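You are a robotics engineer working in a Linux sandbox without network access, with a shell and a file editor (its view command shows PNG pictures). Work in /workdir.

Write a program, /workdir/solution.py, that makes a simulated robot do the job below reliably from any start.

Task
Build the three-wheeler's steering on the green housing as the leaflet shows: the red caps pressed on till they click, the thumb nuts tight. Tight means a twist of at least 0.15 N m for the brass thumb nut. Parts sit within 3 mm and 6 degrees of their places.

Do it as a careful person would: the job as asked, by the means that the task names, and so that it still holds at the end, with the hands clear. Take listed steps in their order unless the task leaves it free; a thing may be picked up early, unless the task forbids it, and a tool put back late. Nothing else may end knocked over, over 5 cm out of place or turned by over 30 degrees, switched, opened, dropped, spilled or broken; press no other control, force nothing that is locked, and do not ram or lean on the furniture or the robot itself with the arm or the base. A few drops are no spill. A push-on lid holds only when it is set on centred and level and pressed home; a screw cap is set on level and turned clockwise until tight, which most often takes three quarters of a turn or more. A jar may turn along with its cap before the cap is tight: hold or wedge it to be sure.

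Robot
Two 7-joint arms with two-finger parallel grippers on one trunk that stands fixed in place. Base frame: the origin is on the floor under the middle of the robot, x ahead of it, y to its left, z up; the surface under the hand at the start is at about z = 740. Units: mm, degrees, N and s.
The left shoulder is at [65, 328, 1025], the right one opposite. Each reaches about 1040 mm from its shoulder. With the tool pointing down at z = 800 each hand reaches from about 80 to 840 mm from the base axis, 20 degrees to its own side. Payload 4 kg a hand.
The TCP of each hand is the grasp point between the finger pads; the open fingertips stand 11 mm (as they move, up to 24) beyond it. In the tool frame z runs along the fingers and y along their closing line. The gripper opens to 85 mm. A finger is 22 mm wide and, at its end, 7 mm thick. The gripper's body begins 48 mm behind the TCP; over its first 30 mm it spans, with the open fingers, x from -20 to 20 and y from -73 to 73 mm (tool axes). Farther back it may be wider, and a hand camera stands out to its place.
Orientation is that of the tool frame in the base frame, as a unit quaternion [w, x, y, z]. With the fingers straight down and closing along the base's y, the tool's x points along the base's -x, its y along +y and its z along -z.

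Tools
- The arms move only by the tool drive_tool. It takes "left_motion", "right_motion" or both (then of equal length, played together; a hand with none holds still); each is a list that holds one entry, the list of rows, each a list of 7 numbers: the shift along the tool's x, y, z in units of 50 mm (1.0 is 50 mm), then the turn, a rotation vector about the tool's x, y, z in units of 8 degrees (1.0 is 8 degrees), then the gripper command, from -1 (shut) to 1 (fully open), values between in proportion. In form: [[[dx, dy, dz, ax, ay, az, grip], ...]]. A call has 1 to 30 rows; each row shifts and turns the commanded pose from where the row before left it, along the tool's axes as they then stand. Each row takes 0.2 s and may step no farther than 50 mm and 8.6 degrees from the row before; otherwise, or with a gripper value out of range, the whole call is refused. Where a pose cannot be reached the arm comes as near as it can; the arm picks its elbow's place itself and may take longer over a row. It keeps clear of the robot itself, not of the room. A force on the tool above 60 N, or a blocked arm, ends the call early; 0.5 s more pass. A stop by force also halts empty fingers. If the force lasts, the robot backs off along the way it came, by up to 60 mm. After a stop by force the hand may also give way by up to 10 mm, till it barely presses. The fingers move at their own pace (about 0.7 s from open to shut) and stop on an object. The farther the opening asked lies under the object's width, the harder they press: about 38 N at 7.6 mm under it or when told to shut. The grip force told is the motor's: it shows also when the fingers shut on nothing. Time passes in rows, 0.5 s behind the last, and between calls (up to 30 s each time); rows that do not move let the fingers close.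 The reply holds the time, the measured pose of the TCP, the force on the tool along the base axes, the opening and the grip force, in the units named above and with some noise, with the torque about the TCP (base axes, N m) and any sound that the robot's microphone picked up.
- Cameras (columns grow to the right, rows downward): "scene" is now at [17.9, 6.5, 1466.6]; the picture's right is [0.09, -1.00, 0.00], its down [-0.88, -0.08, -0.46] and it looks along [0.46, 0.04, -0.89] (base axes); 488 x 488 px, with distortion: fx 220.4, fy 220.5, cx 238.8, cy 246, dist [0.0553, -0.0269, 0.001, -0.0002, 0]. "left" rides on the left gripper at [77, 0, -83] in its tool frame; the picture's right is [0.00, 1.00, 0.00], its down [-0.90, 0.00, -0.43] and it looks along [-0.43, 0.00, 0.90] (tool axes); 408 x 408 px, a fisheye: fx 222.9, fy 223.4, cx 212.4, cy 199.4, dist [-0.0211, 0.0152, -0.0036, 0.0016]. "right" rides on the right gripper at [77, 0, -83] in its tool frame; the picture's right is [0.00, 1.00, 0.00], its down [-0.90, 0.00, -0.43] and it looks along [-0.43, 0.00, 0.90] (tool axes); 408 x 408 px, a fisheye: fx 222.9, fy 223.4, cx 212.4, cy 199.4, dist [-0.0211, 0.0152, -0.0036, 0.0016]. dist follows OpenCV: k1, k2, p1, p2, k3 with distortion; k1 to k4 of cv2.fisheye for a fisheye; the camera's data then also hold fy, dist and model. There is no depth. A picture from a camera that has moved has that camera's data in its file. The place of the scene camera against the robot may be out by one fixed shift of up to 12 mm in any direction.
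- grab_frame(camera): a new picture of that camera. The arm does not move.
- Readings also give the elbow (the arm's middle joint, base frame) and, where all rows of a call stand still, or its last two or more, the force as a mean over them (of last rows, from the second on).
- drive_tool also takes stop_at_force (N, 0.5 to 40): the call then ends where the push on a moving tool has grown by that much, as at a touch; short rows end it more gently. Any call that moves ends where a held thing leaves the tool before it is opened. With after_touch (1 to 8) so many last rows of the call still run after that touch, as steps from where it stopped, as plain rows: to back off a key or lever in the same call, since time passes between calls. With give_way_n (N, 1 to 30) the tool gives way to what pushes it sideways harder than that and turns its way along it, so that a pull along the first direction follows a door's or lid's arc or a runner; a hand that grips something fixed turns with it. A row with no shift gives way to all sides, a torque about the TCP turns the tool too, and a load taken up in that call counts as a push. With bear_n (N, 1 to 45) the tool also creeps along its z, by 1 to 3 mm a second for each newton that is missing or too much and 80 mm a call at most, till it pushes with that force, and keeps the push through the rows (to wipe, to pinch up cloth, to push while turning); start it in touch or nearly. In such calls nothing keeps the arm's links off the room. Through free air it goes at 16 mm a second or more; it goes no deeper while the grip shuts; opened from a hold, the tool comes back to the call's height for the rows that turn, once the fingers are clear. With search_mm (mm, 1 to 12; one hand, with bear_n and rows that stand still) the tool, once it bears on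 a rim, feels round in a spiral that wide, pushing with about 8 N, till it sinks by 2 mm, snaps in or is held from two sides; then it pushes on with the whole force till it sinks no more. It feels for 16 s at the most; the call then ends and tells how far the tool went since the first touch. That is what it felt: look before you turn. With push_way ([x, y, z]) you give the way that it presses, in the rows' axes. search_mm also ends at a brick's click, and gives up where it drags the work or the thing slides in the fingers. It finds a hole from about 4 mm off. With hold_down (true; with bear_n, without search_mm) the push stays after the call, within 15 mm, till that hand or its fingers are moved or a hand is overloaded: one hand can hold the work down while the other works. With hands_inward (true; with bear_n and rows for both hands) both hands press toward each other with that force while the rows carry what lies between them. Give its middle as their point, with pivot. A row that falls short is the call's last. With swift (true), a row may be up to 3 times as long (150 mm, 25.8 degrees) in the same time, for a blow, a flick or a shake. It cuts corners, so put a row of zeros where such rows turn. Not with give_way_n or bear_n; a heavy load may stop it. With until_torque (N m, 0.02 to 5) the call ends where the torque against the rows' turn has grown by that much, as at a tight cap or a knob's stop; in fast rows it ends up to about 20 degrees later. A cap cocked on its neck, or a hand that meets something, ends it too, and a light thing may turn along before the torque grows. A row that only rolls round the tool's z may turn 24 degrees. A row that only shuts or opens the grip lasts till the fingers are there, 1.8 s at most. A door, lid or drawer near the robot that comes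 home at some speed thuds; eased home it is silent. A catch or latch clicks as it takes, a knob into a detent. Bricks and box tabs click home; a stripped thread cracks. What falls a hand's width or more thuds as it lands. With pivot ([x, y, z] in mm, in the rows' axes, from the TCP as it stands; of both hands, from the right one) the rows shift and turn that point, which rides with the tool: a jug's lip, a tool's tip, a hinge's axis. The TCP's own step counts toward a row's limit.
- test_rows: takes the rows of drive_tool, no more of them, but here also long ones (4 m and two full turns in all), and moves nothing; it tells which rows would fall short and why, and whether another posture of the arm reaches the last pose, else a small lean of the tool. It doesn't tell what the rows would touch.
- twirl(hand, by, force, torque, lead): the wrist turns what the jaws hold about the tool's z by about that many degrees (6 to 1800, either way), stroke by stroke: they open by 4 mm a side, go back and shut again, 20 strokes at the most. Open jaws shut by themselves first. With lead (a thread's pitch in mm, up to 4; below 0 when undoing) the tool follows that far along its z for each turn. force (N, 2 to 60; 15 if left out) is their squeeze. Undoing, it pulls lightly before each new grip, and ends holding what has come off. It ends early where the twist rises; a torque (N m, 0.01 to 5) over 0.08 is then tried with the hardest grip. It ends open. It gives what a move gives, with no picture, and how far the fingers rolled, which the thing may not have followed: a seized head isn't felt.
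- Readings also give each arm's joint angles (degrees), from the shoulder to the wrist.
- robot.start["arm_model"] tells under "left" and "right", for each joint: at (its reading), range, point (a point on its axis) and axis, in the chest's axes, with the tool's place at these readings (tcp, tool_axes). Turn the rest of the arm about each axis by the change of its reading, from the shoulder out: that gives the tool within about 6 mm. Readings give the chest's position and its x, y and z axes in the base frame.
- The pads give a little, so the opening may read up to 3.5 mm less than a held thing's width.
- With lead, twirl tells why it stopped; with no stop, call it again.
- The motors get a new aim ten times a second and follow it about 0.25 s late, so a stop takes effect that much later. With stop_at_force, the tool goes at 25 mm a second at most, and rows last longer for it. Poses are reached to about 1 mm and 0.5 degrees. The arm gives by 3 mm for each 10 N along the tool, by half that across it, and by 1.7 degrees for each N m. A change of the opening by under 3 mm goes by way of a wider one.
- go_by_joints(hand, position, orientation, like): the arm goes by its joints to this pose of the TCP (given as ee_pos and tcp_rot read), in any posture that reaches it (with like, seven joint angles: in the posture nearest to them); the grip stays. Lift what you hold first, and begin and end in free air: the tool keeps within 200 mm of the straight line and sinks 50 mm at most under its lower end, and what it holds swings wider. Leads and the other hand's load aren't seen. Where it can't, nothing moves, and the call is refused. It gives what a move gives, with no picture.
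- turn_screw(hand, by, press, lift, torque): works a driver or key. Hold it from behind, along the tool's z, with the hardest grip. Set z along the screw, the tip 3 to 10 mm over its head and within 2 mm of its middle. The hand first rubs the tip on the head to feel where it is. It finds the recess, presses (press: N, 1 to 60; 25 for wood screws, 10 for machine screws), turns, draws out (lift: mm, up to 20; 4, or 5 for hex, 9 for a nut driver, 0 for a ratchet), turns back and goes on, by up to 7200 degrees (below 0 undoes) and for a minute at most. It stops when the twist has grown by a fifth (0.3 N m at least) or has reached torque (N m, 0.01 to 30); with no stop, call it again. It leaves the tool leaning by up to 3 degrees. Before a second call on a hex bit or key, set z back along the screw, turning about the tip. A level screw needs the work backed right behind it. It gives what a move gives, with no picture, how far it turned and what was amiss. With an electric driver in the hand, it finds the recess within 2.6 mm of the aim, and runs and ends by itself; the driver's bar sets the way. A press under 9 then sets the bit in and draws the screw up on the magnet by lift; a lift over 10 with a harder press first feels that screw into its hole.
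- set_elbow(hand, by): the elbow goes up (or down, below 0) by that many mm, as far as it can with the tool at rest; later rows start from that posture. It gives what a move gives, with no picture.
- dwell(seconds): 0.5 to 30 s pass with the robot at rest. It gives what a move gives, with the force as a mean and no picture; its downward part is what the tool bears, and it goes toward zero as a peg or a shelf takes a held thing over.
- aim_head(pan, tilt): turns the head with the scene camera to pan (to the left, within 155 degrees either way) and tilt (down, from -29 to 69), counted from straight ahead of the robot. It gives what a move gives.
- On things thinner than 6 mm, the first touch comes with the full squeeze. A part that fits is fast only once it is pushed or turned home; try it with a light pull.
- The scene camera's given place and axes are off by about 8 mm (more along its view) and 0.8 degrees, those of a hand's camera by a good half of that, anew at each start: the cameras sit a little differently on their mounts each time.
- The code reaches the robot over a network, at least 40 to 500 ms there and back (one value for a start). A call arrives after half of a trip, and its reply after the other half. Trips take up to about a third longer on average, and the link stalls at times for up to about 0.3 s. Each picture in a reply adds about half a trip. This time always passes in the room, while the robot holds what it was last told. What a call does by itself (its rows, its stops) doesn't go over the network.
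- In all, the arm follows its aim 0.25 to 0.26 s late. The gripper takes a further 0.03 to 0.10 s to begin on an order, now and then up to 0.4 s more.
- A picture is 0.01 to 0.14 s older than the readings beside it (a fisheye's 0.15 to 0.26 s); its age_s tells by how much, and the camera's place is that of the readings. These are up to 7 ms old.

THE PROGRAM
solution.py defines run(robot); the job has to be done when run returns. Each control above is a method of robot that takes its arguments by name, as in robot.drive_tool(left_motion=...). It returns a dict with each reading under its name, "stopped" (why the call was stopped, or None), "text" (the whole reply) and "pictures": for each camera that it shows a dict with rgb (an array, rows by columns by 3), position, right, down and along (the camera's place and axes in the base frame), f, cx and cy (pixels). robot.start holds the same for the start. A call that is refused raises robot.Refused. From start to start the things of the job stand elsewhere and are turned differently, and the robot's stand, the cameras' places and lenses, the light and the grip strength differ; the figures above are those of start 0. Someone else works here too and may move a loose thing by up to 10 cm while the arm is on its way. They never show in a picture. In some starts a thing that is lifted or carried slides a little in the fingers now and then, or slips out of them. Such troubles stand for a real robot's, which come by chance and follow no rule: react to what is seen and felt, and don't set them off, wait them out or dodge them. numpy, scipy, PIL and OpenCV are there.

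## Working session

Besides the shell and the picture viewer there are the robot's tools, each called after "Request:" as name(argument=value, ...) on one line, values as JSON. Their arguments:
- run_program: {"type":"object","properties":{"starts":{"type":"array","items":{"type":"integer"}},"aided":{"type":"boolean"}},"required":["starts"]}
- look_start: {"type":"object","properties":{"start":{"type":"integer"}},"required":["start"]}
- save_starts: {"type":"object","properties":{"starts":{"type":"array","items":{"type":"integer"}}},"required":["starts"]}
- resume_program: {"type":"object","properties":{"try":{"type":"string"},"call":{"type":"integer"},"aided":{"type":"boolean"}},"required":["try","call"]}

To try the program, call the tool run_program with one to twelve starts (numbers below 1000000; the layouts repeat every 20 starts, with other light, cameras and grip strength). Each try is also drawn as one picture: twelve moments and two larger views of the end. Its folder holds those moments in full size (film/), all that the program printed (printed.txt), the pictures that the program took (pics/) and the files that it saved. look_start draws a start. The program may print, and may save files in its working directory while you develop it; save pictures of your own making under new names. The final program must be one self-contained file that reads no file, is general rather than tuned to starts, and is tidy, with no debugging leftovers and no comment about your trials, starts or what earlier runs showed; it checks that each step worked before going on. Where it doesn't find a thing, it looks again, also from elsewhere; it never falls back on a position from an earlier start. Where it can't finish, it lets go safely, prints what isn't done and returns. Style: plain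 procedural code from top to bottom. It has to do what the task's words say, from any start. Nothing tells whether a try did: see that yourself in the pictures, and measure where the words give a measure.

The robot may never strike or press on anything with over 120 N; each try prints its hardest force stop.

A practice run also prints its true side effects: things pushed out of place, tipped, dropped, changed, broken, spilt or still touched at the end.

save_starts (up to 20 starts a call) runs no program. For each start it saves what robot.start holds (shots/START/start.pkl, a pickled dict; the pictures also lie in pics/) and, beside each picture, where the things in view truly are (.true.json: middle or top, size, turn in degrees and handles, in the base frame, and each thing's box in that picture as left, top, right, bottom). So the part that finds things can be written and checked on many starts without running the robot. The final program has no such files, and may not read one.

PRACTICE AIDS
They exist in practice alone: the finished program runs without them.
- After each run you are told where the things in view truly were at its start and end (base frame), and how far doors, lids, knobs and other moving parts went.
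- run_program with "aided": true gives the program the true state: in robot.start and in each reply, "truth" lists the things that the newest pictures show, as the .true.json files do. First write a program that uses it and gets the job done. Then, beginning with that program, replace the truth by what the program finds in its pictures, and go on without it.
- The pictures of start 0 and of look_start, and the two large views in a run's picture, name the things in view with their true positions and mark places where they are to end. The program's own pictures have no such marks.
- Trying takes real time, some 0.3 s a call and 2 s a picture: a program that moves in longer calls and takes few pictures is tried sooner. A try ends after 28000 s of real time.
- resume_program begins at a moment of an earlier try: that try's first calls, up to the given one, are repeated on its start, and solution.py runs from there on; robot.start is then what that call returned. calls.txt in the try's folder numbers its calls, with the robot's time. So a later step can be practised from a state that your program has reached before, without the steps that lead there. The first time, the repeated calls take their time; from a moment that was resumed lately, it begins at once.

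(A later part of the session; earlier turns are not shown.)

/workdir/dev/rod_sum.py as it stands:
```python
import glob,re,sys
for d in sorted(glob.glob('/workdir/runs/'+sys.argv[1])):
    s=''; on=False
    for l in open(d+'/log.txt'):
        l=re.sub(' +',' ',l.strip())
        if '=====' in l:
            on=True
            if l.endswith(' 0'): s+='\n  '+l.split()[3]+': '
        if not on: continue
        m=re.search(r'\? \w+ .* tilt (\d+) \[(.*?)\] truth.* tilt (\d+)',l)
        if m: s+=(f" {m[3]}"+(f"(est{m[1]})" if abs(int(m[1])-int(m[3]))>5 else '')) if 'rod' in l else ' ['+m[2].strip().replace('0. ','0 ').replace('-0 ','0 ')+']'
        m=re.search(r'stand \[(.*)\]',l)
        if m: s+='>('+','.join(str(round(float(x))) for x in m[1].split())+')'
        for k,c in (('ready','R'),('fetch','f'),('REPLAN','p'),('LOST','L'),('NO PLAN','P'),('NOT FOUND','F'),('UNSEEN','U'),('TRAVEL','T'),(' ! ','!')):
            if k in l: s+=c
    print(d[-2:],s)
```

```bash
cd /workdir && cat src/p2_parts.py; python3 dev/rod_sum.py '025*' | head -80
```

```text
# ---------------------------------------------------------------- the parts

def new_grasp(pose, width, cost, kind="plain"):
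    """A grasp, as the tool's pose in the part's frame, the width gripped and how little it is liked."""
    return SimpleNamespace(pose=pose, width=width, cost=cost, kind=kind)


def grasps_at(tip, approach, closing, width, cost=0.0, kind="plain"):
    """The two grasps, camera to either side, that put the middle of the fingertips at this point."""
    place = np.asarray(tip, float) - approach * fingertip(width)
    return [new_grasp(pose_of(place, np.array([np.cross(y, approach), y, approach]).T), width, cost, kind)
            for y in (closing, -closing)]


def leaning_grasps(closing, width, floors, leans, slides=(0,), inset=4.0, cost=0.0):
    """Grasps from above, leaning about the closing line, whose pads reach down to one of the floors."""
    grasps = []
    for lean in sorted({s * lean for lean in leans for s in SIDES}):
        approach, across = turn(closing, lean) @ -Z, np.cross(closing, Z)
        edge = 11 * np.sign(lean) * turn(closing, lean) @ across
        corner = np.sign(lean) * np.interp(abs(lean), (0, 15, 45), (11, inset, 0)) * across
        for rank, floor in enumerate(floors):
            for slide in slides:
                grasps += grasps_at(corner + floor * Z + slide * across - edge, approach, closing, width,
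                                    cost + abs(lean) / 30 + 0.4 * rank + abs(slide) / 8)
    return grasps


def lying_grasps(up, closing, width, floor, leans=(0, 15), at=0):
    """Grasps from above, centred `at` along the part's axis, for a part that lies with this direction up."""
    frame = pose_of(at * Z, up_turn(up).T)
    return [new_grasp(frame @ grasp.pose, width, grasp.cost + 2)
            for grasp in leaning_grasps(up_turn(up) @ closing, width, (floor,), leans)]


def toppled_grasps(radius, height, waist, corners):
    """Grasps for a round part that lies on its side or on its head; `waist` is the middle of its widest piece.

    Those at 45 degrees turn it over by a quarter; their pads reach out to `corners`, given as (x, z).
    """
    grasps = (lying_grasps(X, Y, 2 * radius, -5.5, at=waist) + lying_grasps(X, Z, height, -3, (0,))
              + lying_grasps(-Z, Y, 2 * radius, 1 - height / 2))
    for x, z in corners:
        approach = unit([1, 0, np.sign(z)])
        grasps += grasps_at([x, 0, z] - 11 * approach, approach, Y, 2 * radius, 1.5)
    return grasps


def clear_of(solid, grasps):
    """The grasps whose open hand does not touch the part itself."""
    return [grasp for grasp in grasps
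            if all(gap(piece, grasp.pose, solid, np.eye(4)) > 1 for piece in hand_solids(grasp.width + 10))]


def new_part(name, looks, solid, goal, entry, grasps, rests, turns, lean, short=0, stands=None):
    """A part, as its colours with their outlines, its bulk and its place on the housing.

    It begins to go in `entry` above that place, held at most `lean` from the vertical, and is
    let go `short` of it. `rests` are its directions that can point up when it lies loose, `stands`
    those when it is put down, each with the risk that it topples. `turns` leave it the same.
    """
    return SimpleNamespace(name=name, looks=looks, solid=solid, goal=pose_of(goal), entry=entry, lean=lean, short=short,
                           grasps=clear_of(solid, grasps), rests=rests, stands=stands or [(up, 0) for up in rests],
                           turns=np.array([pose_of(rotation=r) for r in turns]),
                           pose=None, hold=None, misses=0, tries=[], fast=False, fitted=False)


HALF_TURNS = [np.eye(3), turn(Z, 180), turn(X, 180), turn(Y, 180)]
SPINS = [turn(Z, a) for a in range(0, 360, 15)]
DEEP_GRIP = 12


def reflector():
    grasps = (leaning_grasps(Y, 40, (0.5, 4), (0, 15, 30), inset=6)
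              + leaning_grasps(X, 7, (0.5, 4), (0, 15, 30, 45), (0, 10, -10), 9, cost=0.3)
              + lying_grasps(X, Y, 40, -2.7) + lying_grasps(X, Z, 28, -2.7, (0, 15, 30))
              + lying_grasps(Y, X, 7, 0, (0, 30)) + lying_grasps(Y, Z, 28, 0, (0, 30)))
    for height in (6, 9):
        approach = unit([1, 0, -1])
        grasps += grasps_at([2.5, 0, height] - 11 * unit([1, 0, 1]), approach, Y, 40, 5)
    return new_part("reflector", [("orange", solid_of(bevelled(3.35, 19.6, 13.8)))],
                    solid_of(box(-3.5, 3.5, -20, 20, -14, 14)), (-77.7, 0, 14), 12, grasps, (Z, X, Y), HALF_TURNS, 35)


def block(side):
    grasps = (leaning_grasps(Y, 26, (0.5,), (0, 15, 30, 45), (0, 5, -5), 7)
              + leaning_grasps(X, 16, (0.5,), (0, 15, 30, 45), (0, 5, -5, 10.5, -10.5), 9) + lying_grasps(Y, X, 16, 0))
    return new_part("block", [("yellow", solid_of(bevelled(7.75, 12.7, 7.75)))],
                    solid_of(box(-8, 8, -13, 13, -8, 8)), (-50, 18 * side, 8), 7, grasps, (Z, Y),
                    [turn(Y, a) @ half for a in (0, 90) for half in HALF_TURNS], 47)


def bush(side):
    grasps = leaning_grasps(Y, 20.5, (-7, -1.2), (0, 15, 45), inset=3) + grasps_at(3 * X, X, Z, 4, 4)
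    return new_part("bush", [("silver", solid_of(cylinder(0, 0, 10.2, -1.9, 1.9)))],
                    solid_of(cylinder(0, 0, 10.3, -2, 2, 12)), (0, 68 * side, 2), 42, grasps, (Z, X),
                    [flip @ spin for flip in HALF_TURNS[::2] for spin in SPINS], 20, 6)


def knuckle(side):
    wheel = tyre(48 * side, 12)
    body = [cylinder(0, 0, 10.7, 0.2, 23.8), cylinder(0, 12, 6.8, 8 * side, 38 * side, 16)[:, [0, 2, 1]],
            np.vstack([cylinder(-50.2, 0, 6.7, 6.8, 13.9), box(-9, -8, -6.7, 6.7, 6.8, 13.9)])]
    pin = cylinder(-50, 0, 3, 14, 28, 12)
    grasps = []
    for around in range(0, 360, 15):
        outward, sideways = turn(Y, around) @ Z, turn(Z, around) @ X
        for radius, cost, kind in ((DEEP_GRIP, 0, "deep"), (22, 0.5, "plain")):
            grasps += grasps_at([0, 48 * side, 12] + radius * outward, -outward, Y, 24, cost, kind)
        if sideways[1] * side < -0.1:
            grasps += grasps_at(12 * Z - 9 * sideways, -sideways, Z, 24, 2)
            for x, y in ((-29, 0), (-19, -2 * side)):
                grasps += grasps_at([x, y, 10.3] - 5 * sideways, -sideways, Z, 7, 2)
    rests = [unit(up) * [1, side, 1] for up in ([0, 57, 82], [-58, 57, 58], [-78, 63, 0], [-58, 57, -58], [0, 57, -82], -Y)]
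    return new_part("knuckle", [("pink", solid_of(wheel)), ("black", solid_of(*body)), ("silver", solid_of(pin))],
                    solid_of(wheel[::2], *body, pin), (0, 68 * side, 4), 38, grasps, rests, [np.eye(3)], 62,
                    stands=[(up, 0) for up in rests] + [([-1, 0.5 * side, 0], 5), ([-1, 0.2 * side, 0], 10)])


def rod():
    tongue = np.vstack([box(-6, 6, -4, 4, -12, 0), box(-6, 6, -2.7, 2.7, -14.8, 0)])
    lumps = [box(-6.7, 6.7, -62, 62, 0, 5), box(-4.6, 4.6, -13.8, 13.8, 5, 20), tongue,
             cylinder(0, 68, 9, -0.2, 5.2), cylinder(0, -68, 9, -0.2, 5.2)]
    grasps = (leaning_grasps(X, 10, (7,), (0, 15, 30, 45), inset=9, cost=8)
              + leaning_grasps(Y, 28, (7, 10), (0, 15, 30, 45), inset=5))
    for lean, x, z, width in ((45, 4.6, 9.2, 28), (50, 4.2, 10.4, 28), (90, -0.8, 17.5, 28), (105, -2.8, 20.5, 28), (135, -1, -9.5, 8)):
        for s in SIDES:
            grasps += grasps_at([x * s, 0, z], turn(Y, lean * s) @ -Z, Y, width, 3)
    stands = [([0, 0.195, 1], 0), ([1, 0, -0.29], 0), ([1, 0, 0.03], 8), ([0, 0.23, -1], 0)]
    return new_part("rod", [("silver", solid_of(*lumps))], solid_of(*lumps), (-50, 0, 18), 15, grasps,
                    (Z, X, unit([1, 0, -0.29]), -Z), HALF_TURNS[:2], 47, stands=stands)


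def cap(side):
    grasps = leaning_grasps(Y, 15, (-4, -2), (0, 15, 45)) + toppled_grasps(7.5, 12, 0, ((6.3, -9.5), (10.8, 5)))
    return new_part("cap", [("red", solid_of(cylinder(0, 0, 7.2, -5.9, 5)))],
                    solid_of(cylinder(0, 0, 7.4, -6, 6, 12)), (-50, 68 * side, 29), 10, grasps, (Z, X, -Z), SPINS, 7)


def plate():
    grasps = leaning_grasps(X, 32, (-8, -2.8), (0, 15, 30, 45), inset=10)
    grasps += leaning_grasps(X, 32, (-7.5, -2.8), (0, 15, 30), (20, -20), 10, cost=8)
    return new_part("plate", [("blue", solid_of(bevelled(15.8, 81.7, 4.2)))],
                    solid_of(box(-16, 16, -82, 82, -4, 4)), (0, 0, 32.7), 18.5, grasps, (Z, X), HALF_TURNS, 47)


def nut(side):
    lumps = [cylinder(0, 0, 12.2, -2.2, 6.3), cylinder(0, 0, 7, -6.3, -2.2)]
    grasps = leaning_grasps(Y, 24, (-5,), (0, 15, 45)) + toppled_grasps(12, 12.6, 2, ((11, -7), (13.5, 5.3)))
    return new_part("nut", [("brass", solid_of(*lumps))], solid_of(*lumps), (0, 32 * side, 43), 10.5, grasps,
                    (Z, X, -Z), SPINS, 7, 6)


def leaflet_order():
    return [reflector(), *map(block, SIDES), *map(bush, SIDES), *map(knuckle, SIDES), rod(),
            *map(cap, SIDES), plate(), *map(nut, SIDES)]


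def named(name):
    return [part for part in state.parts if part.name == name]


def is_large(part):
    return np.ptp(part.solid.points) > 60


def middle_of(part):
    return apply(part.pose, part.looks[0][1].middles[0])


def radius_of(part):
    return np.linalg.norm(part.solid.points - part.looks[0][1].middles[0], axis=1).max()


def lowest(part, pose):
    return apply(pose, part.solid.points)[:, 2].min()


def ground(place):
    """The height of what would bear a small thing at this place."""
    top = TABLE_Z
    for bounds in np.vstack([BOARD.bounds, DECK.bounds]):
        height = bounds[BEARINGS[:, 2].argmax()]
        if height < place[2] + 12 and (BEARINGS @ [place[0], place[1], height - 1] <= bounds).all():
            top = max(top, height)
    return top


62 
  rod:  106>(96,0,-28) 106>(96,0,-28) 106>(96,0,-28) 106>(96,0,-28) 106>(0,19,98)p 106>(96,0,-28) 106>(96,0,-28) 106>(96,0,-28) 106>(96,0,-28) 106>(96,0,-28) 106>(96,0,-28) 106>(96,0,-28)
  knuckle:  [-0.8 0.6 0.]>(-78,63,0)p [-0.8 0.6 0.]R [0 -1. 0.]>(-98,20,0) [-0.8 0.6 0.]>(-58,57,58) [-0.6 0.6 0.6]R [0 -1. 0.]>(-89,45,0) [-0.8 0.6 0.]>(-58,57,58)
65 
  rod:  0R 106>(96,0,-28) 106>(0,19,98) 11R 106>(96,0,-28) 106R 106>(96,0,-28) 106R 106>(96,0,-28) 106>(96,0,-28) 106R 106>(96,0,-28)p
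  knuckle:  [0.1 0.6 0.8]R [0 -1. 0.]>(-98,20,0) [-0.8 0.6 0.]>(-58,57,58) [-0.6 0.6 0.6]R [0 -1. 0.]>(0,-100,0) [0 -1. -0.]>(-89,45,0) [-0.8 0.6 0.]>(-58,57,58)
66 
  rod:  0R 106>(96,0,-28) 106>(96,0,-28) 106>(96,0,-28) 106>(0,19,98) 11R 106>(0,19,98) 11R 106>(96,0,-28) 106>(96,0,-28) 106>(0,19,98) 11R
  knuckle:  [0 0.6 0.8]R [0 -1. 0.]>(0,-100,0) [0 -1. 0.]>(-89,45,0) [-0.8 0.6 0.]>(-58,57,58) [-0.6 0.6 0.6]R [0 -1. 0.]>(-89,45,0) [-0.8 0.6 0.]>(-58,57,58)
67 
  rod:  0R 106>(96,0,-28) 106R 106>(96,0,-28) 106R 106>(96,0,-28) 106>(0,19,98) 11R 106>(96,0,-28) 106R 106>(96,0,-28) 106>(96,0,-28)
  knuckle:  [0.1 0.6 0.8]R [0 -1. -0.]>(-89,45,0) [-0.8 0.6 0.]>(-58,57,58) [-0.6 0.6 0.6]R [0 -1. -0.]>(-98,20,0) [-0.8 0.6 0.]>(-58,57,58) [-0.6 0.6 0.6]R
71 
  rod:  0R 106>(96,0,-28) 106>(96,0,-28) 106>(96,0,-28) 106>(96,0,-28) 106>(96,0,-28) 106>(96,0,-28) 106>(96,0,-28) 106>(96,0,-28) 106>(96,0,-28) 106>(96,0,-28) 106>(96,0,-28)
  knuckle:  [0 0.6 0.8]R [0 -1. 0.]>(0,-100,0) [0 -1. 0.]>(-89,45,0) [-0.8 0.6 0.]R [0 -1. 0.]>(-98,20,0) [-0.8 0.6 0.]R [0 -1. 0.]>(0,-100,0)
72 
  rod:  0R 11R 90R 106>(96,0,-28) 106R 106>(96,0,-28) 106>(0,19,98) 11R 106>(96,0,-28) 106R 106>(96,0,-28) 106R
  knuckle:  [0 0.6 0.8]R [0 -1. -0.]>(-98,20,0) [-0.8 0.6 0.]R [0 -1. 0.]>(0,-100,0) [0 -1. -0.]>(-89,45,0) [-0.8 0.6 0.]>(-58,57,58) [-0.6 0.6 0.6]R
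73 
  rod:  0R 106>(96,0,-28) 106>(0,19,98) 11R 106>(96,0,-28) 106>(0,19,98)p 106>(0,19,98) 11R 106>(96,0,-28) 106>(0,19,98)p 90>(0,19,98) 11R
  knuckle:  [0 0.1 1.]R [0 -1. 0.]>(0,-100,0) [0 -1. 0.]>(-78,63,0) [-0.8 0.6 0.]>(-58,57,58) [-0.6 0.6 0.6]R [0 -1. -0.]>(0,-100,0) [0 -1. 0.]>(-78,63,0)
79 
  rod:  0R 106>(96,0,-28) 106>(96,0,-28) 106>(0,19,98) 11R 106>(96,0,-28) 106>(0,19,98) 11R 106>(96,0,-28) 106R 106(est112)>(96,0,-28) 106>(0,19,98)
  knuckle:  [0 0.6 -0.8]>(-58,57,-58) [-0.6 0.6 -0.6]>(-58,57,58) [-0.6 0.6 0.6]R [0 -1. 0.]>(-89,45,0) [-0.8 0.6 0.]>(-58,57,58) [-0.6 0.6 0.6]R [0 -1. 0.]>(-89,45,0)
```

```bash
cd /workdir && cat src/p7_handle.py src/p8_job.py
```

```text
# ---------------------------------------------------------------- picking and putting down

IN_HAND = np.array([0.8, 0.5, 0.25, 0.5, 1.5, 0.7])
SLID = np.array([0.35, 0.5, 4, 0.7, 4, 1])
SEATED = np.array([2, 2, 1.5, 3, 3, 6])


def carried(part, arm):
    """Bring the held part's pose up to date with the hand, and give it."""
    part.pose = tool_pose(arm) @ part.hold
    return part.pose


def right_wheel(part, move):
    """Close the fingers that straddle a leaning wheel, moving the hand so that the wheel's foot can stay put."""
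    arm, count = move.arm, int((move.begun.width - 18) / 3.4)
    feet = [min(apply(pose, part.looks[0][1].points), key=lambda point: point[2]) for pose in (move.pose, carried(part, arm))]
    path = [shifted(arm.aim, share * (feet[0] - feet[1])) for share in np.linspace(0, 1, count)]
    drive(arm, path, openings=np.linspace(move.begun.width - 3, 18, count).tolist())


def pick(part, move):
    """Close the fingers on the part, a little deeper after a miss; False if it has moved or is not gripped as planned."""
    arm, width = move.arm, move.begun.width
    tool = move.pose @ move.begun.pose
    arm.opening = opening = min(width + hand_room(tool, width, surroundings(part))[0], 85)
    if not travel(arm, backed(tool, APPROACH)):
        note("no travel")  #D
        return False
    found = fit([take_view(arm)], part.looks, part.pose, screens(part), [2, 2, 0, 0, 0, 2])
    change = found.pose[:3, 3] - part.pose[:3, 3]
    note("recheck", found.share, found.evidence, change)  #D
    if (found.evidence < -3 and found.share < 0.28) or np.linalg.norm(change) > 4:
        return False
    deeper = 1.2 * (part.misses % 3)
    tool = shifted(tool, change / 2 - deeper * Z)
    settle(arm, backed(tool, APPROACH - 6), 0.8)
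    if feel(arm, (APPROACH - 6) * tool[:3, 2]) or distance(tool_pose(arm), tool) < 3:
        settle(arm, tool)
        off = apply(inverse(tool_pose(arm)), tool[:3, 3] + deeper * Z)
        part.hold = shifted(inverse(move.grasp.pose), off * [1, 0, 1])
        if move.begun is not move.grasp:
            right_wheel(part, move)
        set_fingers(arm, 0)
    note("gripped", opening_of(arm), width, apply(inverse(arm.aim), tool_pose(arm)[:3, 3]))  #D
    if holding(arm) and abs(opening_of(arm) - move.grasp.width) < 3.5:
        part.misses = 0
        return True
    part.pose, part.misses = move.pose, part.misses + 1
    let_go(arm, opening)
    return False


def let_go(arm, opening):
    set_fingers(arm, opening)
    drive(arm, [backed(arm.aim, 25), within_reach(arm, backed(arm.aim, APPROACH))], 5, stop_at_force=15)


def lift(part, arm):
    """Raise the gripped part clear of where it lay, first drawing it out from under any overhang."""
    pose, things = carried(part, arm), surroundings(part)
    starts = [45 * (gap(part.solid, pose, *thing) < 1) for thing in things]
    ways = [np.zeros(3)] + [turn(Z, a) @ X * far for far in (10, 20, 35, 55) for a in range(180, 540, 30)]
    load = [(part.solid, shifted(pose, 3 * Z))] + [(solid, shifted(arm.aim, 3 * Z)) for solid in hand_solids(opening_of(arm))]
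    for way in ways:
        if (all(gap(part.solid, shifted(pose, way + z * Z), *thing, 130 * Z) > 0.9 for z, thing in zip(starts, things))
                and all(gap(*one, *thing, way) > min(gap(*one, *thing), 1) - 0.5 for one in load for thing in things)):
            if way.any():
                note("draw out", way)  #D
                feel(arm, 3 * Z, 12)
                feel(arm, way, 12)
            break
    on_pin = gap(part.solid, pose, FITTINGS, state.housing) < 0
    feel(arm, (max(part.entry + 4, 25) if on_pin else 25) * Z, 15, 5)
    return holding(arm)


def drag(part):
    """Set the shut fingertips on a part that cannot be gripped and draw it to a freer spot; False if that cannot be done."""
    things, middle = surroundings(part), middle_of(part)
    top = pose_of([*middle[:2], apply(part.pose, part.solid.points)[:, 2].max()])
    columns = [solid_of(cylinder(0, 0, radius_of(part) + more, 0, 80, 12)) for more in range(0, 20, 3)]
    ways = [way for way in (turn(Z, a) @ X * far for far in (8, 16, 26) for a in range(0, 360, 20))
            if clearance(part.solid, shifted(part.pose, 2 * unit(way) + 2 * Z), things, way) > 0]
    ways.sort(key=lambda way: -sum(clearance(column, pose_of(middle + way), things) > 0 for column in columns))
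    tools = np.array([top @ grasp.pose for a in range(0, 180, 20) for leans, slides in (((0,), (0, 8, -8)), ((15, 30), (0,)))
                      for grasp in leaning_grasps(turn(Z, a) @ Y, 0, (0,), leans, slides, 0)])
    costs = np.array([reach_costs(arm, tools) for arm in state.arms.values()])
    for way, choice in product(ways[:8], np.argsort(costs, None)[:np.isfinite(costs).sum()]):
        arm, tool = state.arms[SIDES[choice // len(tools)]], tools[choice % len(tools)]
        if all(least_room(shifted(tool, share * way), 2, 0, things) > 0.3 for share in (0, 0.5, 1)):
            note("DRAG:", way, tool[:3, 2])  #D
            arm.opening = 1.0
            if travel(arm, backed(tool, APPROACH)):
                settle(arm, backed(tool, APPROACH - 6))
                feel(arm, (APPROACH - 2) * tool[:3, 2], 4, 2)
                if distance(tool_pose(arm), tool) < 3:
                    feel(arm, way, 10, 2)
                let_go(arm, 1)
            return True
    return False


def measure_hold(part, view):
    """Fit the part's pose in the fingers, where it may have slid down or turned; False if it is not there."""
    expected, things, closing = view.tool @ part.hold, screens(part), view.tool[:3, 1]
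    level = unit(np.cross(closing, Z))
    axes = np.array([level, closing, np.cross(level, closing)]).T
    scale = 3 if is_large(part) else 1
    found = fit([view], part.looks, expected, things, scale * IN_HAND, (4, 3, 2, 2), axes)
    guesses = [shifted(expected, -down * axes[:, 2]) for down in (0, 3, 7)]
    if part.name == "knuckle":
        wheel = fit([view], part.looks[:1], expected, things, scale * SLID, (16, 12, 8, 4), axes)
        guesses += sorted((rolled(part, wheel.pose, roll) for roll in range(0, 360, 10)),
                          key=lambda pose: -body_match(part, [view], pose, things))[:4]
    slid = max((fit([view], part.looks, guess, things, scale * SLID, (4 * scale, 4, 3, 2, 2), axes) for guess in guesses),
               key=by_evidence)
    note("hold", found.share, found.evidence, delta(view.tool, expected, found.pose), "slid", slid.share, slid.evidence, delta(view.tool, expected, slid.pose))  #D
    sunk = expected[2, 3] - slid.pose[2, 3] > 1.7 and angle(expected, slid.pose) < 60
    nearer = angle(expected, slid.pose) < angle(expected, found.pose) - 3
    if slid.share > found.share + (0 if nearer else 0.15 if not sunk else 0.07 if is_large(part) else -0.05):
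        found = slid
    if found.share > 0.4:
        part.hold = inverse(view.tool) @ found.pose
    part.pose = view.tool @ part.hold
    mark(view, part)  #D
    return found.share > 0.15 or found.evidence > -2


def put_down(part, arm, move):
    """Put the held part down as the move has it, or else just as it hangs, on the nearest free spot in reach."""
    pose, middle = carried(part, arm), middle_of(part)
    spots = sorted(free_spots(part), key=lambda spot: np.linalg.norm(spot - middle))
    rests = [move.rest @ move.turn] if move else []
    rests += [shifted(pose, spot - [*middle[:2], lowest(part, pose)]) for spot in spots]
    tools = [shifted(rest @ inverse(part.hold), 25 * Z) for rest in rests]
    for tool in [tool for tool in tools if np.isfinite(strain(arm, tool))][:2]:
        if not holding(arm) or travel(arm, tool, part):
            break
    if holding(arm):
        set_down(part, arm)


def set_down(part, arm):
    """Lower the held part until it rests on whatever is under it, and let go."""
    for _ in range(3):
        height = lowest(part, carried(part, arm)) - TABLE_Z
        feel(arm, -(height + 6) * Z, 3, 2)
        if clearance(part.solid, carried(part, arm), surroundings(part)) < 12:
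            break
    note("set down", part.pose[:3, 3], clearance(part.solid, part.pose, surroundings(part)))  #D
    let_go(arm, opening_of(arm) + max(hand_room(shifted(arm.aim, Z), opening_of(arm), surroundings(part))[0], 5))


# ---------------------------------------------------------------- fitting parts

def move_housing(pose):
    for part in state.parts:
        if part.fitted:
            part.pose = pose @ inverse(state.housing) @ part.pose
    state.housing = pose


def track_housing(views):
    """The housing has some play in its cradle: measure it anew, more freely if it seems shifted or tipped."""
    things = [(solid, pose) for solid, pose in screens() if solid is not DECK]
    found = fit(views, HOUSING_LOOKS, state.housing, things, [2, 2, 0, 0, 0, 1.5])
    for tip in (0, 0.5) if found.share < 0.75 else ():
        moved = fit(views, HOUSING_LOOKS, state.housing, things, [10, 10, tip, tip, tip, 5], (20, 14, 8, 4, 3, 2, 2))
        note("HOUSING:", found.share, moved.share, delta(np.eye(4), np.eye(4), moved.pose))  #D
        found = moved if moved.share > found.share + 0.12 else found
    note("housing", found.share, found.evidence, delta(np.eye(4), np.eye(4), found.pose))  #D
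    if found.share > 0.45:
        move_housing(found.pose)


def reseat_housing():
    """If the housing rides on its cradle's front stop, push it back with the fingertips until it drops in."""
    x, y, z = apply(state.housing, DECK.points[:, 0].min() * X)
    if z < 2.5:
        return
    note("RESEAT:", x, y, z)  #D
    arm = nearest_arm([x, y, z])
    arm.opening = 20.0
    tool = pose_of([x - 17, y, fingertip(20) - 1.5], turn(Y, 180))
    if travel(arm, backed(tool, 30)):
        settle(arm, backed(tool, 25))
        feel(arm, -25 * Z)
        feel(arm, (-80 - x) * X, 6, 1)
        feel(arm, -6 * X)
        let_go(arm, 20)
        move_housing(np.eye(4))
        track_housing([look(arm, (0, 0, 0), 210, -arm.side * heading, 55) for heading in (60, 150, 240)])


def track_knuckle(part, views):
    """Measure a fitted knuckle, which swings freely on its kingpin."""
    slack = [6, 1.5, 0.3, 1, 0.7, 8]
    found = fit(views, part.looks, part.pose, screens(part), slack, (8, 6, 4, 3, 2, 2))
    if found.share < 0.6:
        guesses = [state.housing @ part.goal @ pose_of(rotation=turn(Z, by)) for by in range(-40, 41, 8)]
        swung = best_fit(views, part.looks, guesses, screens(part), slack, (8, 4))
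        found = swung if swung.share > found.share + 0.1 else found
    note("knuckle", found.share, delta(np.eye(4), state.housing @ part.goal, found.pose))  #D
    if found.share > 0.45:
        part.pose = found.pose


def track_pins(views):
    """The tips of the fitted knuckles' pins."""
    tips = []
    for part in named("knuckle"):
        track_knuckle(part, views)
        pin = fit(views, part.looks[:0:-1], part.pose, screens(part), [0.7, 0.7, 0, 0, 0, 1], (2, 2))
        tips.append(apply(pin.pose, [-50, 0, 29]))
        note("pin", apply(inverse(state.housing) @ part.pose, [-50, 0, 29]), pin.share, pin.evidence, apply(inverse(state.housing), tips[-1]))  #D
    return tips


def track_rod(views):
    """Measure the fitted rod, which has some play along its length, and give its pose."""
    part = named("rod")[0]
    found = fit(views, part.looks, state.housing @ part.goal, screens(part), [0.3, 2, 0.2, 0, 0, 0.2], (4, 3, 2, 2))
    note("rod at", found.share, found.evidence, delta(np.eye(4), state.housing @ part.goal, found.pose))  #D
    if found.share > 0.45:
        part.pose = found.pose
    return part.pose


def aim_for(part, arm):
    """Measure the held part and its place in one picture, and give the pose it has to reach, if it is seen."""
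    carried(part, arm)
    view = take_view(arm)
    track_housing([view])
    if not measure_hold(part, view):
        return None
    goal = state.housing @ part.goal
    if part.name == "rod":
        state.pins = track_pins([view])
    if part.name == "cap":
        goal[:2, 3] = apply(track_rod([view]), part.goal[1, 3] * Y)[:2]
    return goal


def lower(part, arm, goal, start, force=4.0):
    """Line the part up `start` above the goal and lower it until it touches; gives the height left."""
    settle(arm, shifted(goal, start * Z) @ inverse(part.hold))
    feel(arm, -(start + 3) * Z, force, 1.5)
    note("lowered", delta(np.eye(4), goal, carried(part, arm)), state.reading[arm.name + "_ft_force"], state.reading["stopped"] is not None)  #D
    return carried(part, arm)[2, 3] - goal[2, 3]


def thread_rod(part, arm, goal):
    """Hook one eye over its pin, draw that knuckle along till the other eye meets its pin, and level the rod."""
    offsets = [apply(inverse(goal), tip)[1] - 68 * side for tip, side in zip(state.pins, SIDES)]
    first = int(abs(offsets[1]) > abs(offsets[0]))
    side = SIDES[first]
    along = unit((state.pins[0] - state.pins[1]) * [1, 1, 0])
    level = np.array([np.cross(along, Z), along, Z]).T
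    tilted = level @ turn(X, -4 * side)
    hooked = pose_of([*state.pins[first][:2], goal[2, 3] + part.entry - 2], tilted) @ pose_of(-68 * side * Y)
    if lower(part, arm, hooked, 5, 2.5) > 0.3:
        return False
    middle = state.pins[1 - first] + 68 * side * along
    settle(arm, pose_of([*middle[:2], goal[2, 3] + part.entry], tilted) @ inverse(part.hold))
    tool = pose_of([*middle[:2], goal[2, 3] + part.entry - 3], level) @ inverse(part.hold)
    drive(arm, [arm.aim @ inverse(tool_pose(arm)) @ tool], 0.6, stop_at_force=2.5)
    note("levelled", delta(np.eye(4), goal, carried(part, arm)), state.reading[arm.name + "_ft_force"], state.reading[arm.name + "_wrist_torque"], state.reading["stopped"] is not None)  #D
    return carried(part, arm)[2, 3] < goal[2, 3] + part.entry - 1


def seat(part, arm, goal):
    """Lower the held part into its place, feeling round for it where it catches; True if it went home."""
    if part.name == "rod" and not thread_rod(part, arm, goal):
        return False
    height = lower(part, arm, goal, part.entry + (-2.5 if part.name == "rod" else 2.5))
    if part.short + 1 < height < part.entry - 3:
        press(arm, 18 if part.name == "cap" else 8, height - part.short)
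    if carried(part, arm)[2, 3] - goal[2, 3] > part.short + 1.8 and not heard("snap"):
        press(arm, 15 if part.name == "cap" else 10, search_mm=3)
        note("searched", delta(np.eye(4), goal, carried(part, arm)))  #D
    x, y, height = carried(part, arm)[:3, 3] - goal[:3, 3] - part.short * Z
    if not holding(arm) or height > 5.5 or np.hypot(x, y) > (2.2 if part.name == "block" else 5):
        return False
    return heard("snap") or (height < 1.8 and part.name not in ("cap", "nut")) or caught(arm)


def caught(arm):
    """Whether the held part resists a small push to the side, as it does on a pin or in a slot."""
    start = arm.aim
    free = feel(arm, 4 * X, 4, 0.7)
    drive(arm, [start], 2)
    note("caught", not free)  #D
    return not free


def heard(sound):
    return any(sound in line for line in state.sounds)


def click_home(arm):
    """Press the cap until it is heard to click, but no harder once anything pops loose."""
    for force in (12, 22, 35):
        if not heard("snap") and not heard("pop"):
            press(arm, force)
    return heard("snap")


def tighten(part, arm):
    """Twirl the nut down its stud, gripped anew on the stud's axis, until it takes the full twist."""
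    stud = state.housing @ part.goal
    for _ in range(6):
        set_fingers(arm, 34)
        roll = stud[:3, :3].T @ arm.aim[:3, :3]
        settle(arm, stud @ pose_of((fingertip(24) - 0.5) * Z, up_turn(-roll[:, 2]) @ roll), 0.5)
        set_fingers(arm, 0)
        if abs(opening_of(arm) - 24) > 3:
            return False
        press(arm, 6)
        state.reading = state.robot.twirl(hand=arm.name, by=1080, force=20, torque=0.25, lead=1.0)
        arm.aim, arm.opening = tool_pose(arm), opening_of(arm)
        note("twirled", tool_pose(arm)[:3, 3] - stud[:3, 3], state.reading.get("fingers rolled"))  #D
        if "rose to the torque" in (state.reading["stopped"] or ""):
            return True
    return False


def insert(part, arm):
    """Bring the held part to its place, fix it there and let go; False if it would not go in."""
    above = shifted(state.housing @ part.goal, (part.entry + 14) * Z)
    state.sounds.clear()
    done = False
    if travel(arm, above @ inverse(part.hold), part):
        for attempt in range(5):
            goal = aim_for(part, arm)
            if goal is None:
                break
            goal = shifted(goal, turn(Z, 90 * attempt) @ X * 0.7 * (attempt > 0))
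            done = seat(part, arm, goal) and (part.name != "cap" or click_home(arm))
            if done or not holding(arm):
                break
            feel(arm, (above[2, 3] - carried(part, arm)[2, 3]) * Z, 20)
    if not done:
        return False
    done = part.name != "nut" or tighten(part, arm)
    width = opening_of(arm)
    let_go(arm, width + max(hand_room(shifted(arm.aim, Z), width, surroundings(part))[0], 4.5))
    part.pose, part.fast = goal, done and part.name in ("cap", "nut")
    for other in named("knuckle") if part.name == "rod" else ():
        other.pose = state.housing @ other.goal
    return done


def place_views(part, sides=((50, 55), (110, 75), (250, 60)), views=()):
    """Views of a part's place, with each camera's place corrected by the housing's outline."""
    arm = max(state.arms.values(), key=lambda one: distance(one.aim, one.home))
    place = (state.housing @ part.goal)[:3, 3]
    views = [*views, *(look(arm, place, 175, -arm.side * heading, pitch) for heading, pitch in sides)]
    track_housing(views)
    things = [(solid, pose) for solid, pose in screens() if solid is not DECK]
    for view in views:
        found = fit([view], HOUSING_LOOKS, state.housing, things, [1, 1, 0.5, 0.2, 0.2, 0.3], (3, 2, 2))
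        view.pose = state.housing @ inverse(found.pose) @ view.pose
        view.eye = view.pose[:3, 3]
    return views


def sits_right(part, views):
    """Whether these views of the part's place, or else two more, show it sitting there."""
    for margin in (0.8, 1):
        if margin == 1:
            views = place_views(part, ((180, 45), (90, 40)), views)
        goal = state.housing @ part.goal
        found = fit(views, part.looks, goal, screens(part), SEATED)
        part.pose = found.pose
        tilt = np.degrees(np.arccos(min(part.pose[2, 2], 1)))
        note("sits", found.share, found.evidence, delta(np.eye(4), goal, part.pose))  #D
        [mark(view, part) for view in views]  #D
        if found.share > 0.45 and distance(part.pose, goal) < 3 * margin and tilt < 6 * margin and angle(part.pose, goal) < 12:
            return part.name != "knuckle" or right_way_round(part, views)
    return False


def amiss(part, views, margin):
    """Whether these views show that a fitted part has left its place."""
    found = fit(views, part.looks, part.pose, screens(part), SEATED)
    return found.evidence < -12 or distance(found.pose, state.housing @ part.goal) > margin


def check_work(part, inserted):
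    """Check that a part just put in sits right, and that none fitted before has left its place."""
    views, earlier = place_views(part), [other for other in state.parts if other.fitted]
    part.fitted = inserted and sits_right(part, views)
    for other in earlier:
        if other.name == "knuckle" and not inserted:
            track_knuckle(other, views)
        if amiss(other, views, 6.5):
            other.fitted = not amiss(other, place_views(other), 4.5)
            note("DOUBT:", other.name, other.fitted)  #D


# ---------------------------------------------------------------- the job

COCKED = {"knuckle": 2.5, "plate": 0.6}
HELD_BY = {"block": "cap", "bush": "cap", "knuckle": "cap", "rod": "cap", "plate": "nut"}


def carry_out(part, move, aside=False):
    """Pick the part and take it where the move leads; True if it was fitted."""
    arm, grasp = move.arm, move.grasp
    note("MOVE", arm.name, grasp.width, grasp.kind, "cost", move.cost, "stand", round(angle(move.begun.pose, grasp.pose)), "tool", (move.pose @ grasp.pose)[:3, 2], "rest", None if move.rest is None else (move.rest[:3, 3], move.rest[2, :3]))  #D
    if not pick(part, move):
        return False
    if lift(part, arm) and not measure_hold(part, take_view(arm)):
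        note("UNSEEN:")  #D
        set_down(part, arm)
    elif holding(arm):
        cocked = grasp.kind == "makeshift" or opening_of(arm) > grasp.width + COCKED.get(part.name, 1.8)
        if cocked or distance(inverse(part.hold), grasp.pose) > 4 or angle(inverse(part.hold), grasp.pose) > 8:
            move = replan(part, arm, grasp, aside or cocked)
            note("REPLAN", cocked, move and (move.cost, move.rest is None))  #D
        if move and move.rest is None:
            part.hold = part.hold @ inverse(move.turn)
            if insert(part, arm):
                return True
            grasp.cost += 2
            move = holding(arm) and replan(part, arm, grasp, True)
    if holding(arm):
        put_down(part, arm, move)
    if arm.opening == 0:
        note("LOST")  #D
        carried(part, arm)
        let_go(arm, 30)
    return False


def loose_parts(but):
    return [part for part in state.parts if part is not but and part.pose is not None and not part.fitted]


def put_aside(part):
    """Move a loose part to free ground; False if no hand can get at it."""
    move = locate(part) and plan(part, aside=True)
    if move:
        carry_out(part, move, aside=True)
    return bool(move)


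def make_room(part):
    """Move the nearest loose part out of the way of one that no hand can get at; False if there is none to move."""
    others = sorted(loose_parts(part), key=lambda other: gap(other.solid, other.pose, part.solid, part.pose))[:2]
    return any(gap(other.solid, other.pose, part.solid, part.pose) < (80 if is_large(other) else 25) and put_aside(other)
               for other in others)


def clear_place(part):
    """Take a loose part away that lies where this one is to go."""
    for other in loose_parts(part):
        if gap(part.solid, state.housing @ part.goal, other.solid, other.pose, part.entry * Z) < 1:
            note("CLEAR:", other.name)  #D
            put_aside(other)


def is_fast(part):
    """Whether the part has been clicked or screwed on, or is held in its place by one that has."""
    return part.fast or any(other.fitted for other in named(HELD_BY.get(part.name)))


def attempt(part):
    """Find the part and make its next move; False if nothing could be tried."""
    note("=====", part.name, part.goal[1, 3])  #D
    reseat_housing()
    clear_place(part)
    if not locate(part):
        note("NOT FOUND")  #D
        return False
    compare(part)  #D
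    off = distance(part.pose, state.housing @ part.goal)
    if is_fast(part) and off < 10:
        part.fitted = off < 3
        return part.fitted
    move = plan(part)
    if not move:
        note("NO PLAN")  #D
        return make_room(part) or drag(part)
    inserted = carry_out(part, move)
    if inserted or (move.rest is None and locate(part)):
        check_work(part, inserted)
        compare(part)  #D
    return True


def free_hands():
    """Set down whatever a hand still holds, and take both hands away."""
    for arm in sorted(state.arms.values(), key=lambda one: -distance(one.aim, one.home)):
        arm.aim = tool_pose(arm)
        if holding(arm):
            feel(arm, (TABLE_Z - arm.aim[2, 3]) * Z, 3, 2)
            let_go(arm, opening_of(arm) + 8)
        travel(arm, arm.home)


def build():
    """Work on the first part that is not yet fitted, until all are or one has had its share of tries."""
    while not all(part.fitted for part in state.parts):
        part = next(part for part in state.parts if not part.fitted)
        if not part.tries: checkpoint(part)  #D
        if len(part.tries) == 25 or part.tries.count(False) == 3:
            return
        try:
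            part.tries.append(attempt(part))
        except (state.robot.Refused, ValueError, cv2.error) as trouble:
            print("A step had to be broken off:", trouble)
            note("EXCEPTION", __import__("traceback").format_exc())  #D
            part.tries.append(True)
            free_hands()


def take_stock():
    """Find the housing, calibrate both hand cameras on it and note where all parts lie."""
    for arm in state.arms.values():
        set_posture(arm, arm.home)
    place = spot_housing()
    if place is None:
        return False
    state.cloth = [solid_of(box(-400, 400, -600, 600, TABLE_Z, 55))]
    views = []
    for arm in state.arms.values():
        set_board(arm, pose_of(place))
    for arm in state.arms.values():
        own = calibrate(arm) or calibrate(arm)
        note("board", arm.board[:3, 3], turn_vector(arm.board[:3, :3]), arm.lens, turn_vector(arm.lens_turn), arm.tint)  #D
        if not own:
            return False
        views += own
    state.cloth = spot_cloth(views)
    survey(state.parts, views)
    [compare(part) for part in state.parts]  #D
    return True


def run(robot):
    wake(robot)
    try:
        if take_stock():
            build()
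        else:
            print("The green housing was not found.")
        free_hands()
    except robot.Refused as refusal:
        print("The robot refused a move:", refusal)
    missing = [part.name for part in state.parts if not part.fitted]
    print("Not fitted: " + ", ".join(missing) if missing else "The steering is built.")
```

```bash
cd /workdir && cat dev/t_rod.py dev/f5.py dev/L.sh build.sh; source dev/L.sh; grep -n "plan\|move\|rest" runs/025_start71/log.txt | head -40
```

```text
def build():
    rng = np.random.default_rng(int(np.sum(state.robot.start['pictures']['scene']['rgb'])))
    for k, count in ((7, 12), (5, 7)):
        part = state.parts[k]
        for n in range(count):
            note("=====", part.name, n)
            if not locate(part): note("NOT FOUND"); continue
            compare(part)
            if k == 7: part.stands[2] = ([1, 0, rng.choice([0.08, 0.03, -0.02])], 8)
            move = plan(part); part.tries.append(True)
            if not move: note("NO PLAN"); break
            if move.rest is not None or move.grasp.kind == 'makeshift':
                if move.rest is not None: note("TEST: stand", 100 * move.rest[2, :3])
                carry_out(part, move); continue
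            arm = move.arm
            note("TEST: ready", move.cost)
            if not (pick(part, move) and lift(part, arm)): continue
            measure_hold(part, take_view(arm))
            up = unit([0.8, 0, 1]) if k == 7 else unit(unit(part.pose[2, :3] * [1, 0, 1]) - 0.55 * Y)
            best = []
            for spot in free_spots(part):
                for yaw in range(0, 360, 30):
                    for t in part.turns:
                        q = centred(part, turn(Z, yaw) @ up_turn(up), spot) @ t; q = shifted(q, (spot[2] - lowest(part, q)) * Z)
                        best.append((float(reach_costs(arm, q @ inverse(part.hold))) + rng.random() + 3 * (spot[0] != -215), q))
            best = [q for c, q in sorted(best, key=lambda x: x[0])[:30] if np.isfinite(c) and hand_room(q @ inverse(part.hold), 28, surroundings(part))[0]]
            put_down(part, arm, SimpleNamespace(rest=best[0], turn=np.eye(4)) if best else None)
exec(open('/workdir/dev/h.py').read())
_bc=best_chain; _rp=resting_places
def best_chain(*a):
    global CH; CH=_bc(*a); return CH
def resting_places(p):
    global PL; r=_rp(p); PL=r[0]; return r
def chain(p):
    m=plan(p); out=[m and round(float(m.cost),1)]
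    if m and m.grasp.kind!='makeshift' and m.rest is not None:
        for n,g in CH[1]: out.append(f"{PL[n][:2,3].round()}{PL[n][2,:3].round(1)} g{g} l{np.degrees(np.arccos(-p.grasps[g].pose[2,2])):.0f}")
    return out
if __name__=='__main__':
  for run in ('024_start71','024_start72','024_start66','024_start73','024_start75','024_start85'):
    load2(run); p=state.parts[7]
    for k,q in enumerate(state.parts): q.pose=q.goal if k<7 else q.pose
    q=pose_of([-213,104,0],turn(Z,40)@up_turn(unit([1,0,-.29]))); p.pose=shifted(q,(TABLE_Z-lowest(p,q))*Z)
    p.stands[2]=(p.stands[2][0],30)
    print(run[-2:],state.arms[1].board[:2,3].round(),len(p.grasps),*chain(p))
L () 
{ 
    awk -v a=$2 -v b=$3 '{n=substr($2,2)+0} n>=a&&n<=b' runs/$1/log.txt | sed 's/  */ /g' | cut -d' ' -f3- | cut -c1-${4:-200}
}
#!/bin/bash
# build.sh        -> development build with logging; build.sh final -> clean program
cd /workdir
if [ "$1" = final ]; then cat src/p*.py | grep -v '#D$' > solution.py; else cat src/p*.py dev/log.py $2 > solution.py; fi
python3 -m py_compile solution.py && wc -l solution.py; python3 dev/names.py; rm -rf __pycache__
31:  175.0 #80 MOVE left 28 plain cost 17.95 stand 0 tool [-0.1 -0.  -1. ] rest ([ 15.  472.4 -41.9] [ 1.   0.  -0.3])
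41:  241.4 #113 MOVE left 28 plain cost 17.88 stand 0 tool [ 0.   0.1 -1. ] rest ([ 15.  472.4 -41.9] [ 1.   0.  -0.3])
51:  288.9 #140 MOVE left 28 plain cost 17.91 stand 0 tool [ 0.   0.1 -1. ] rest ([ 15.  472.4 -41.9] [ 1.   0.  -0.3])
61:  347.8 #172 MOVE left 28 plain cost 17.86 stand 0 tool [ 0.   0.1 -1. ] rest ([ 15.  472.4 -41.9] [ 1.   0.  -0.3])
72:  409.3 #203 MOVE left 28 plain cost 17.87 stand 0 tool [ 0.   0.1 -1. ] rest ([ 15.  472.4 -41.9] [ 1.   0.  -0.3])
82:  473.9 #236 MOVE left 28 plain cost 17.85 stand 0 tool [ 0.   0.1 -1. ] rest ([ 15.  472.4 -41.9] [ 1.   0.  -0.3])
93:  531.4 #266 MOVE left 28 plain cost 17.85 stand 0 tool [ 0.   0.1 -1. ] rest ([ 15.  472.4 -41.9] [ 1.   0.  -0.3])
105:  587.0 #296 MOVE left 28 plain cost 17.89 stand 0 tool [ 0.   0.1 -1. ] rest ([ 15.  472.4 -41.9] [ 1.   0.  -0.3])
116:  643.9 #324 MOVE left 28 plain cost 17.89 stand 0 tool [ 0.   0.1 -1. ] rest ([ 15.  472.4 -41.9] [ 1.   0.  -0.3])
128:  707.0 #356 MOVE left 28 plain cost 17.90 stand 0 tool [-0.   0.1 -1. ] rest ([ 15.  472.4 -41.9] [ 1.   0.  -0.3])
140:  761.1 #383 MOVE left 28 plain cost 17.86 stand 0 tool [-0.   0.1 -1. ] rest ([ 15.  472.4 -41.9] [ 1.   0.  -0.3])
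162:  866.5 #436 MOVE left 24 plain cost 29.82 stand 0 tool [ 0.  0. -1.] rest ([-204.6  106.     8. ] [ 0. -1.  0.])
174:  924.2 #465 MOVE right 7 plain cost 23.74 stand 0 tool [-0.4  0.7 -0.5] rest ([-224.4 -443.6  -27.7] [-0.9  0.4 -0. ])
201: 1068.2 #531 MOVE right 24 plain cost 27.88 stand 0 tool [-0.7 -0.5 -0.5] rest ([-187.6   59.9  -12.3] [-1.   0.2  0. ])
222: 1169.6 #575 MOVE left 24 plain cost 31.24 stand 0 tool [ 0.  0. -1.] rest ([-204.6  106.     8. ] [ 0. -1.  0.])
```

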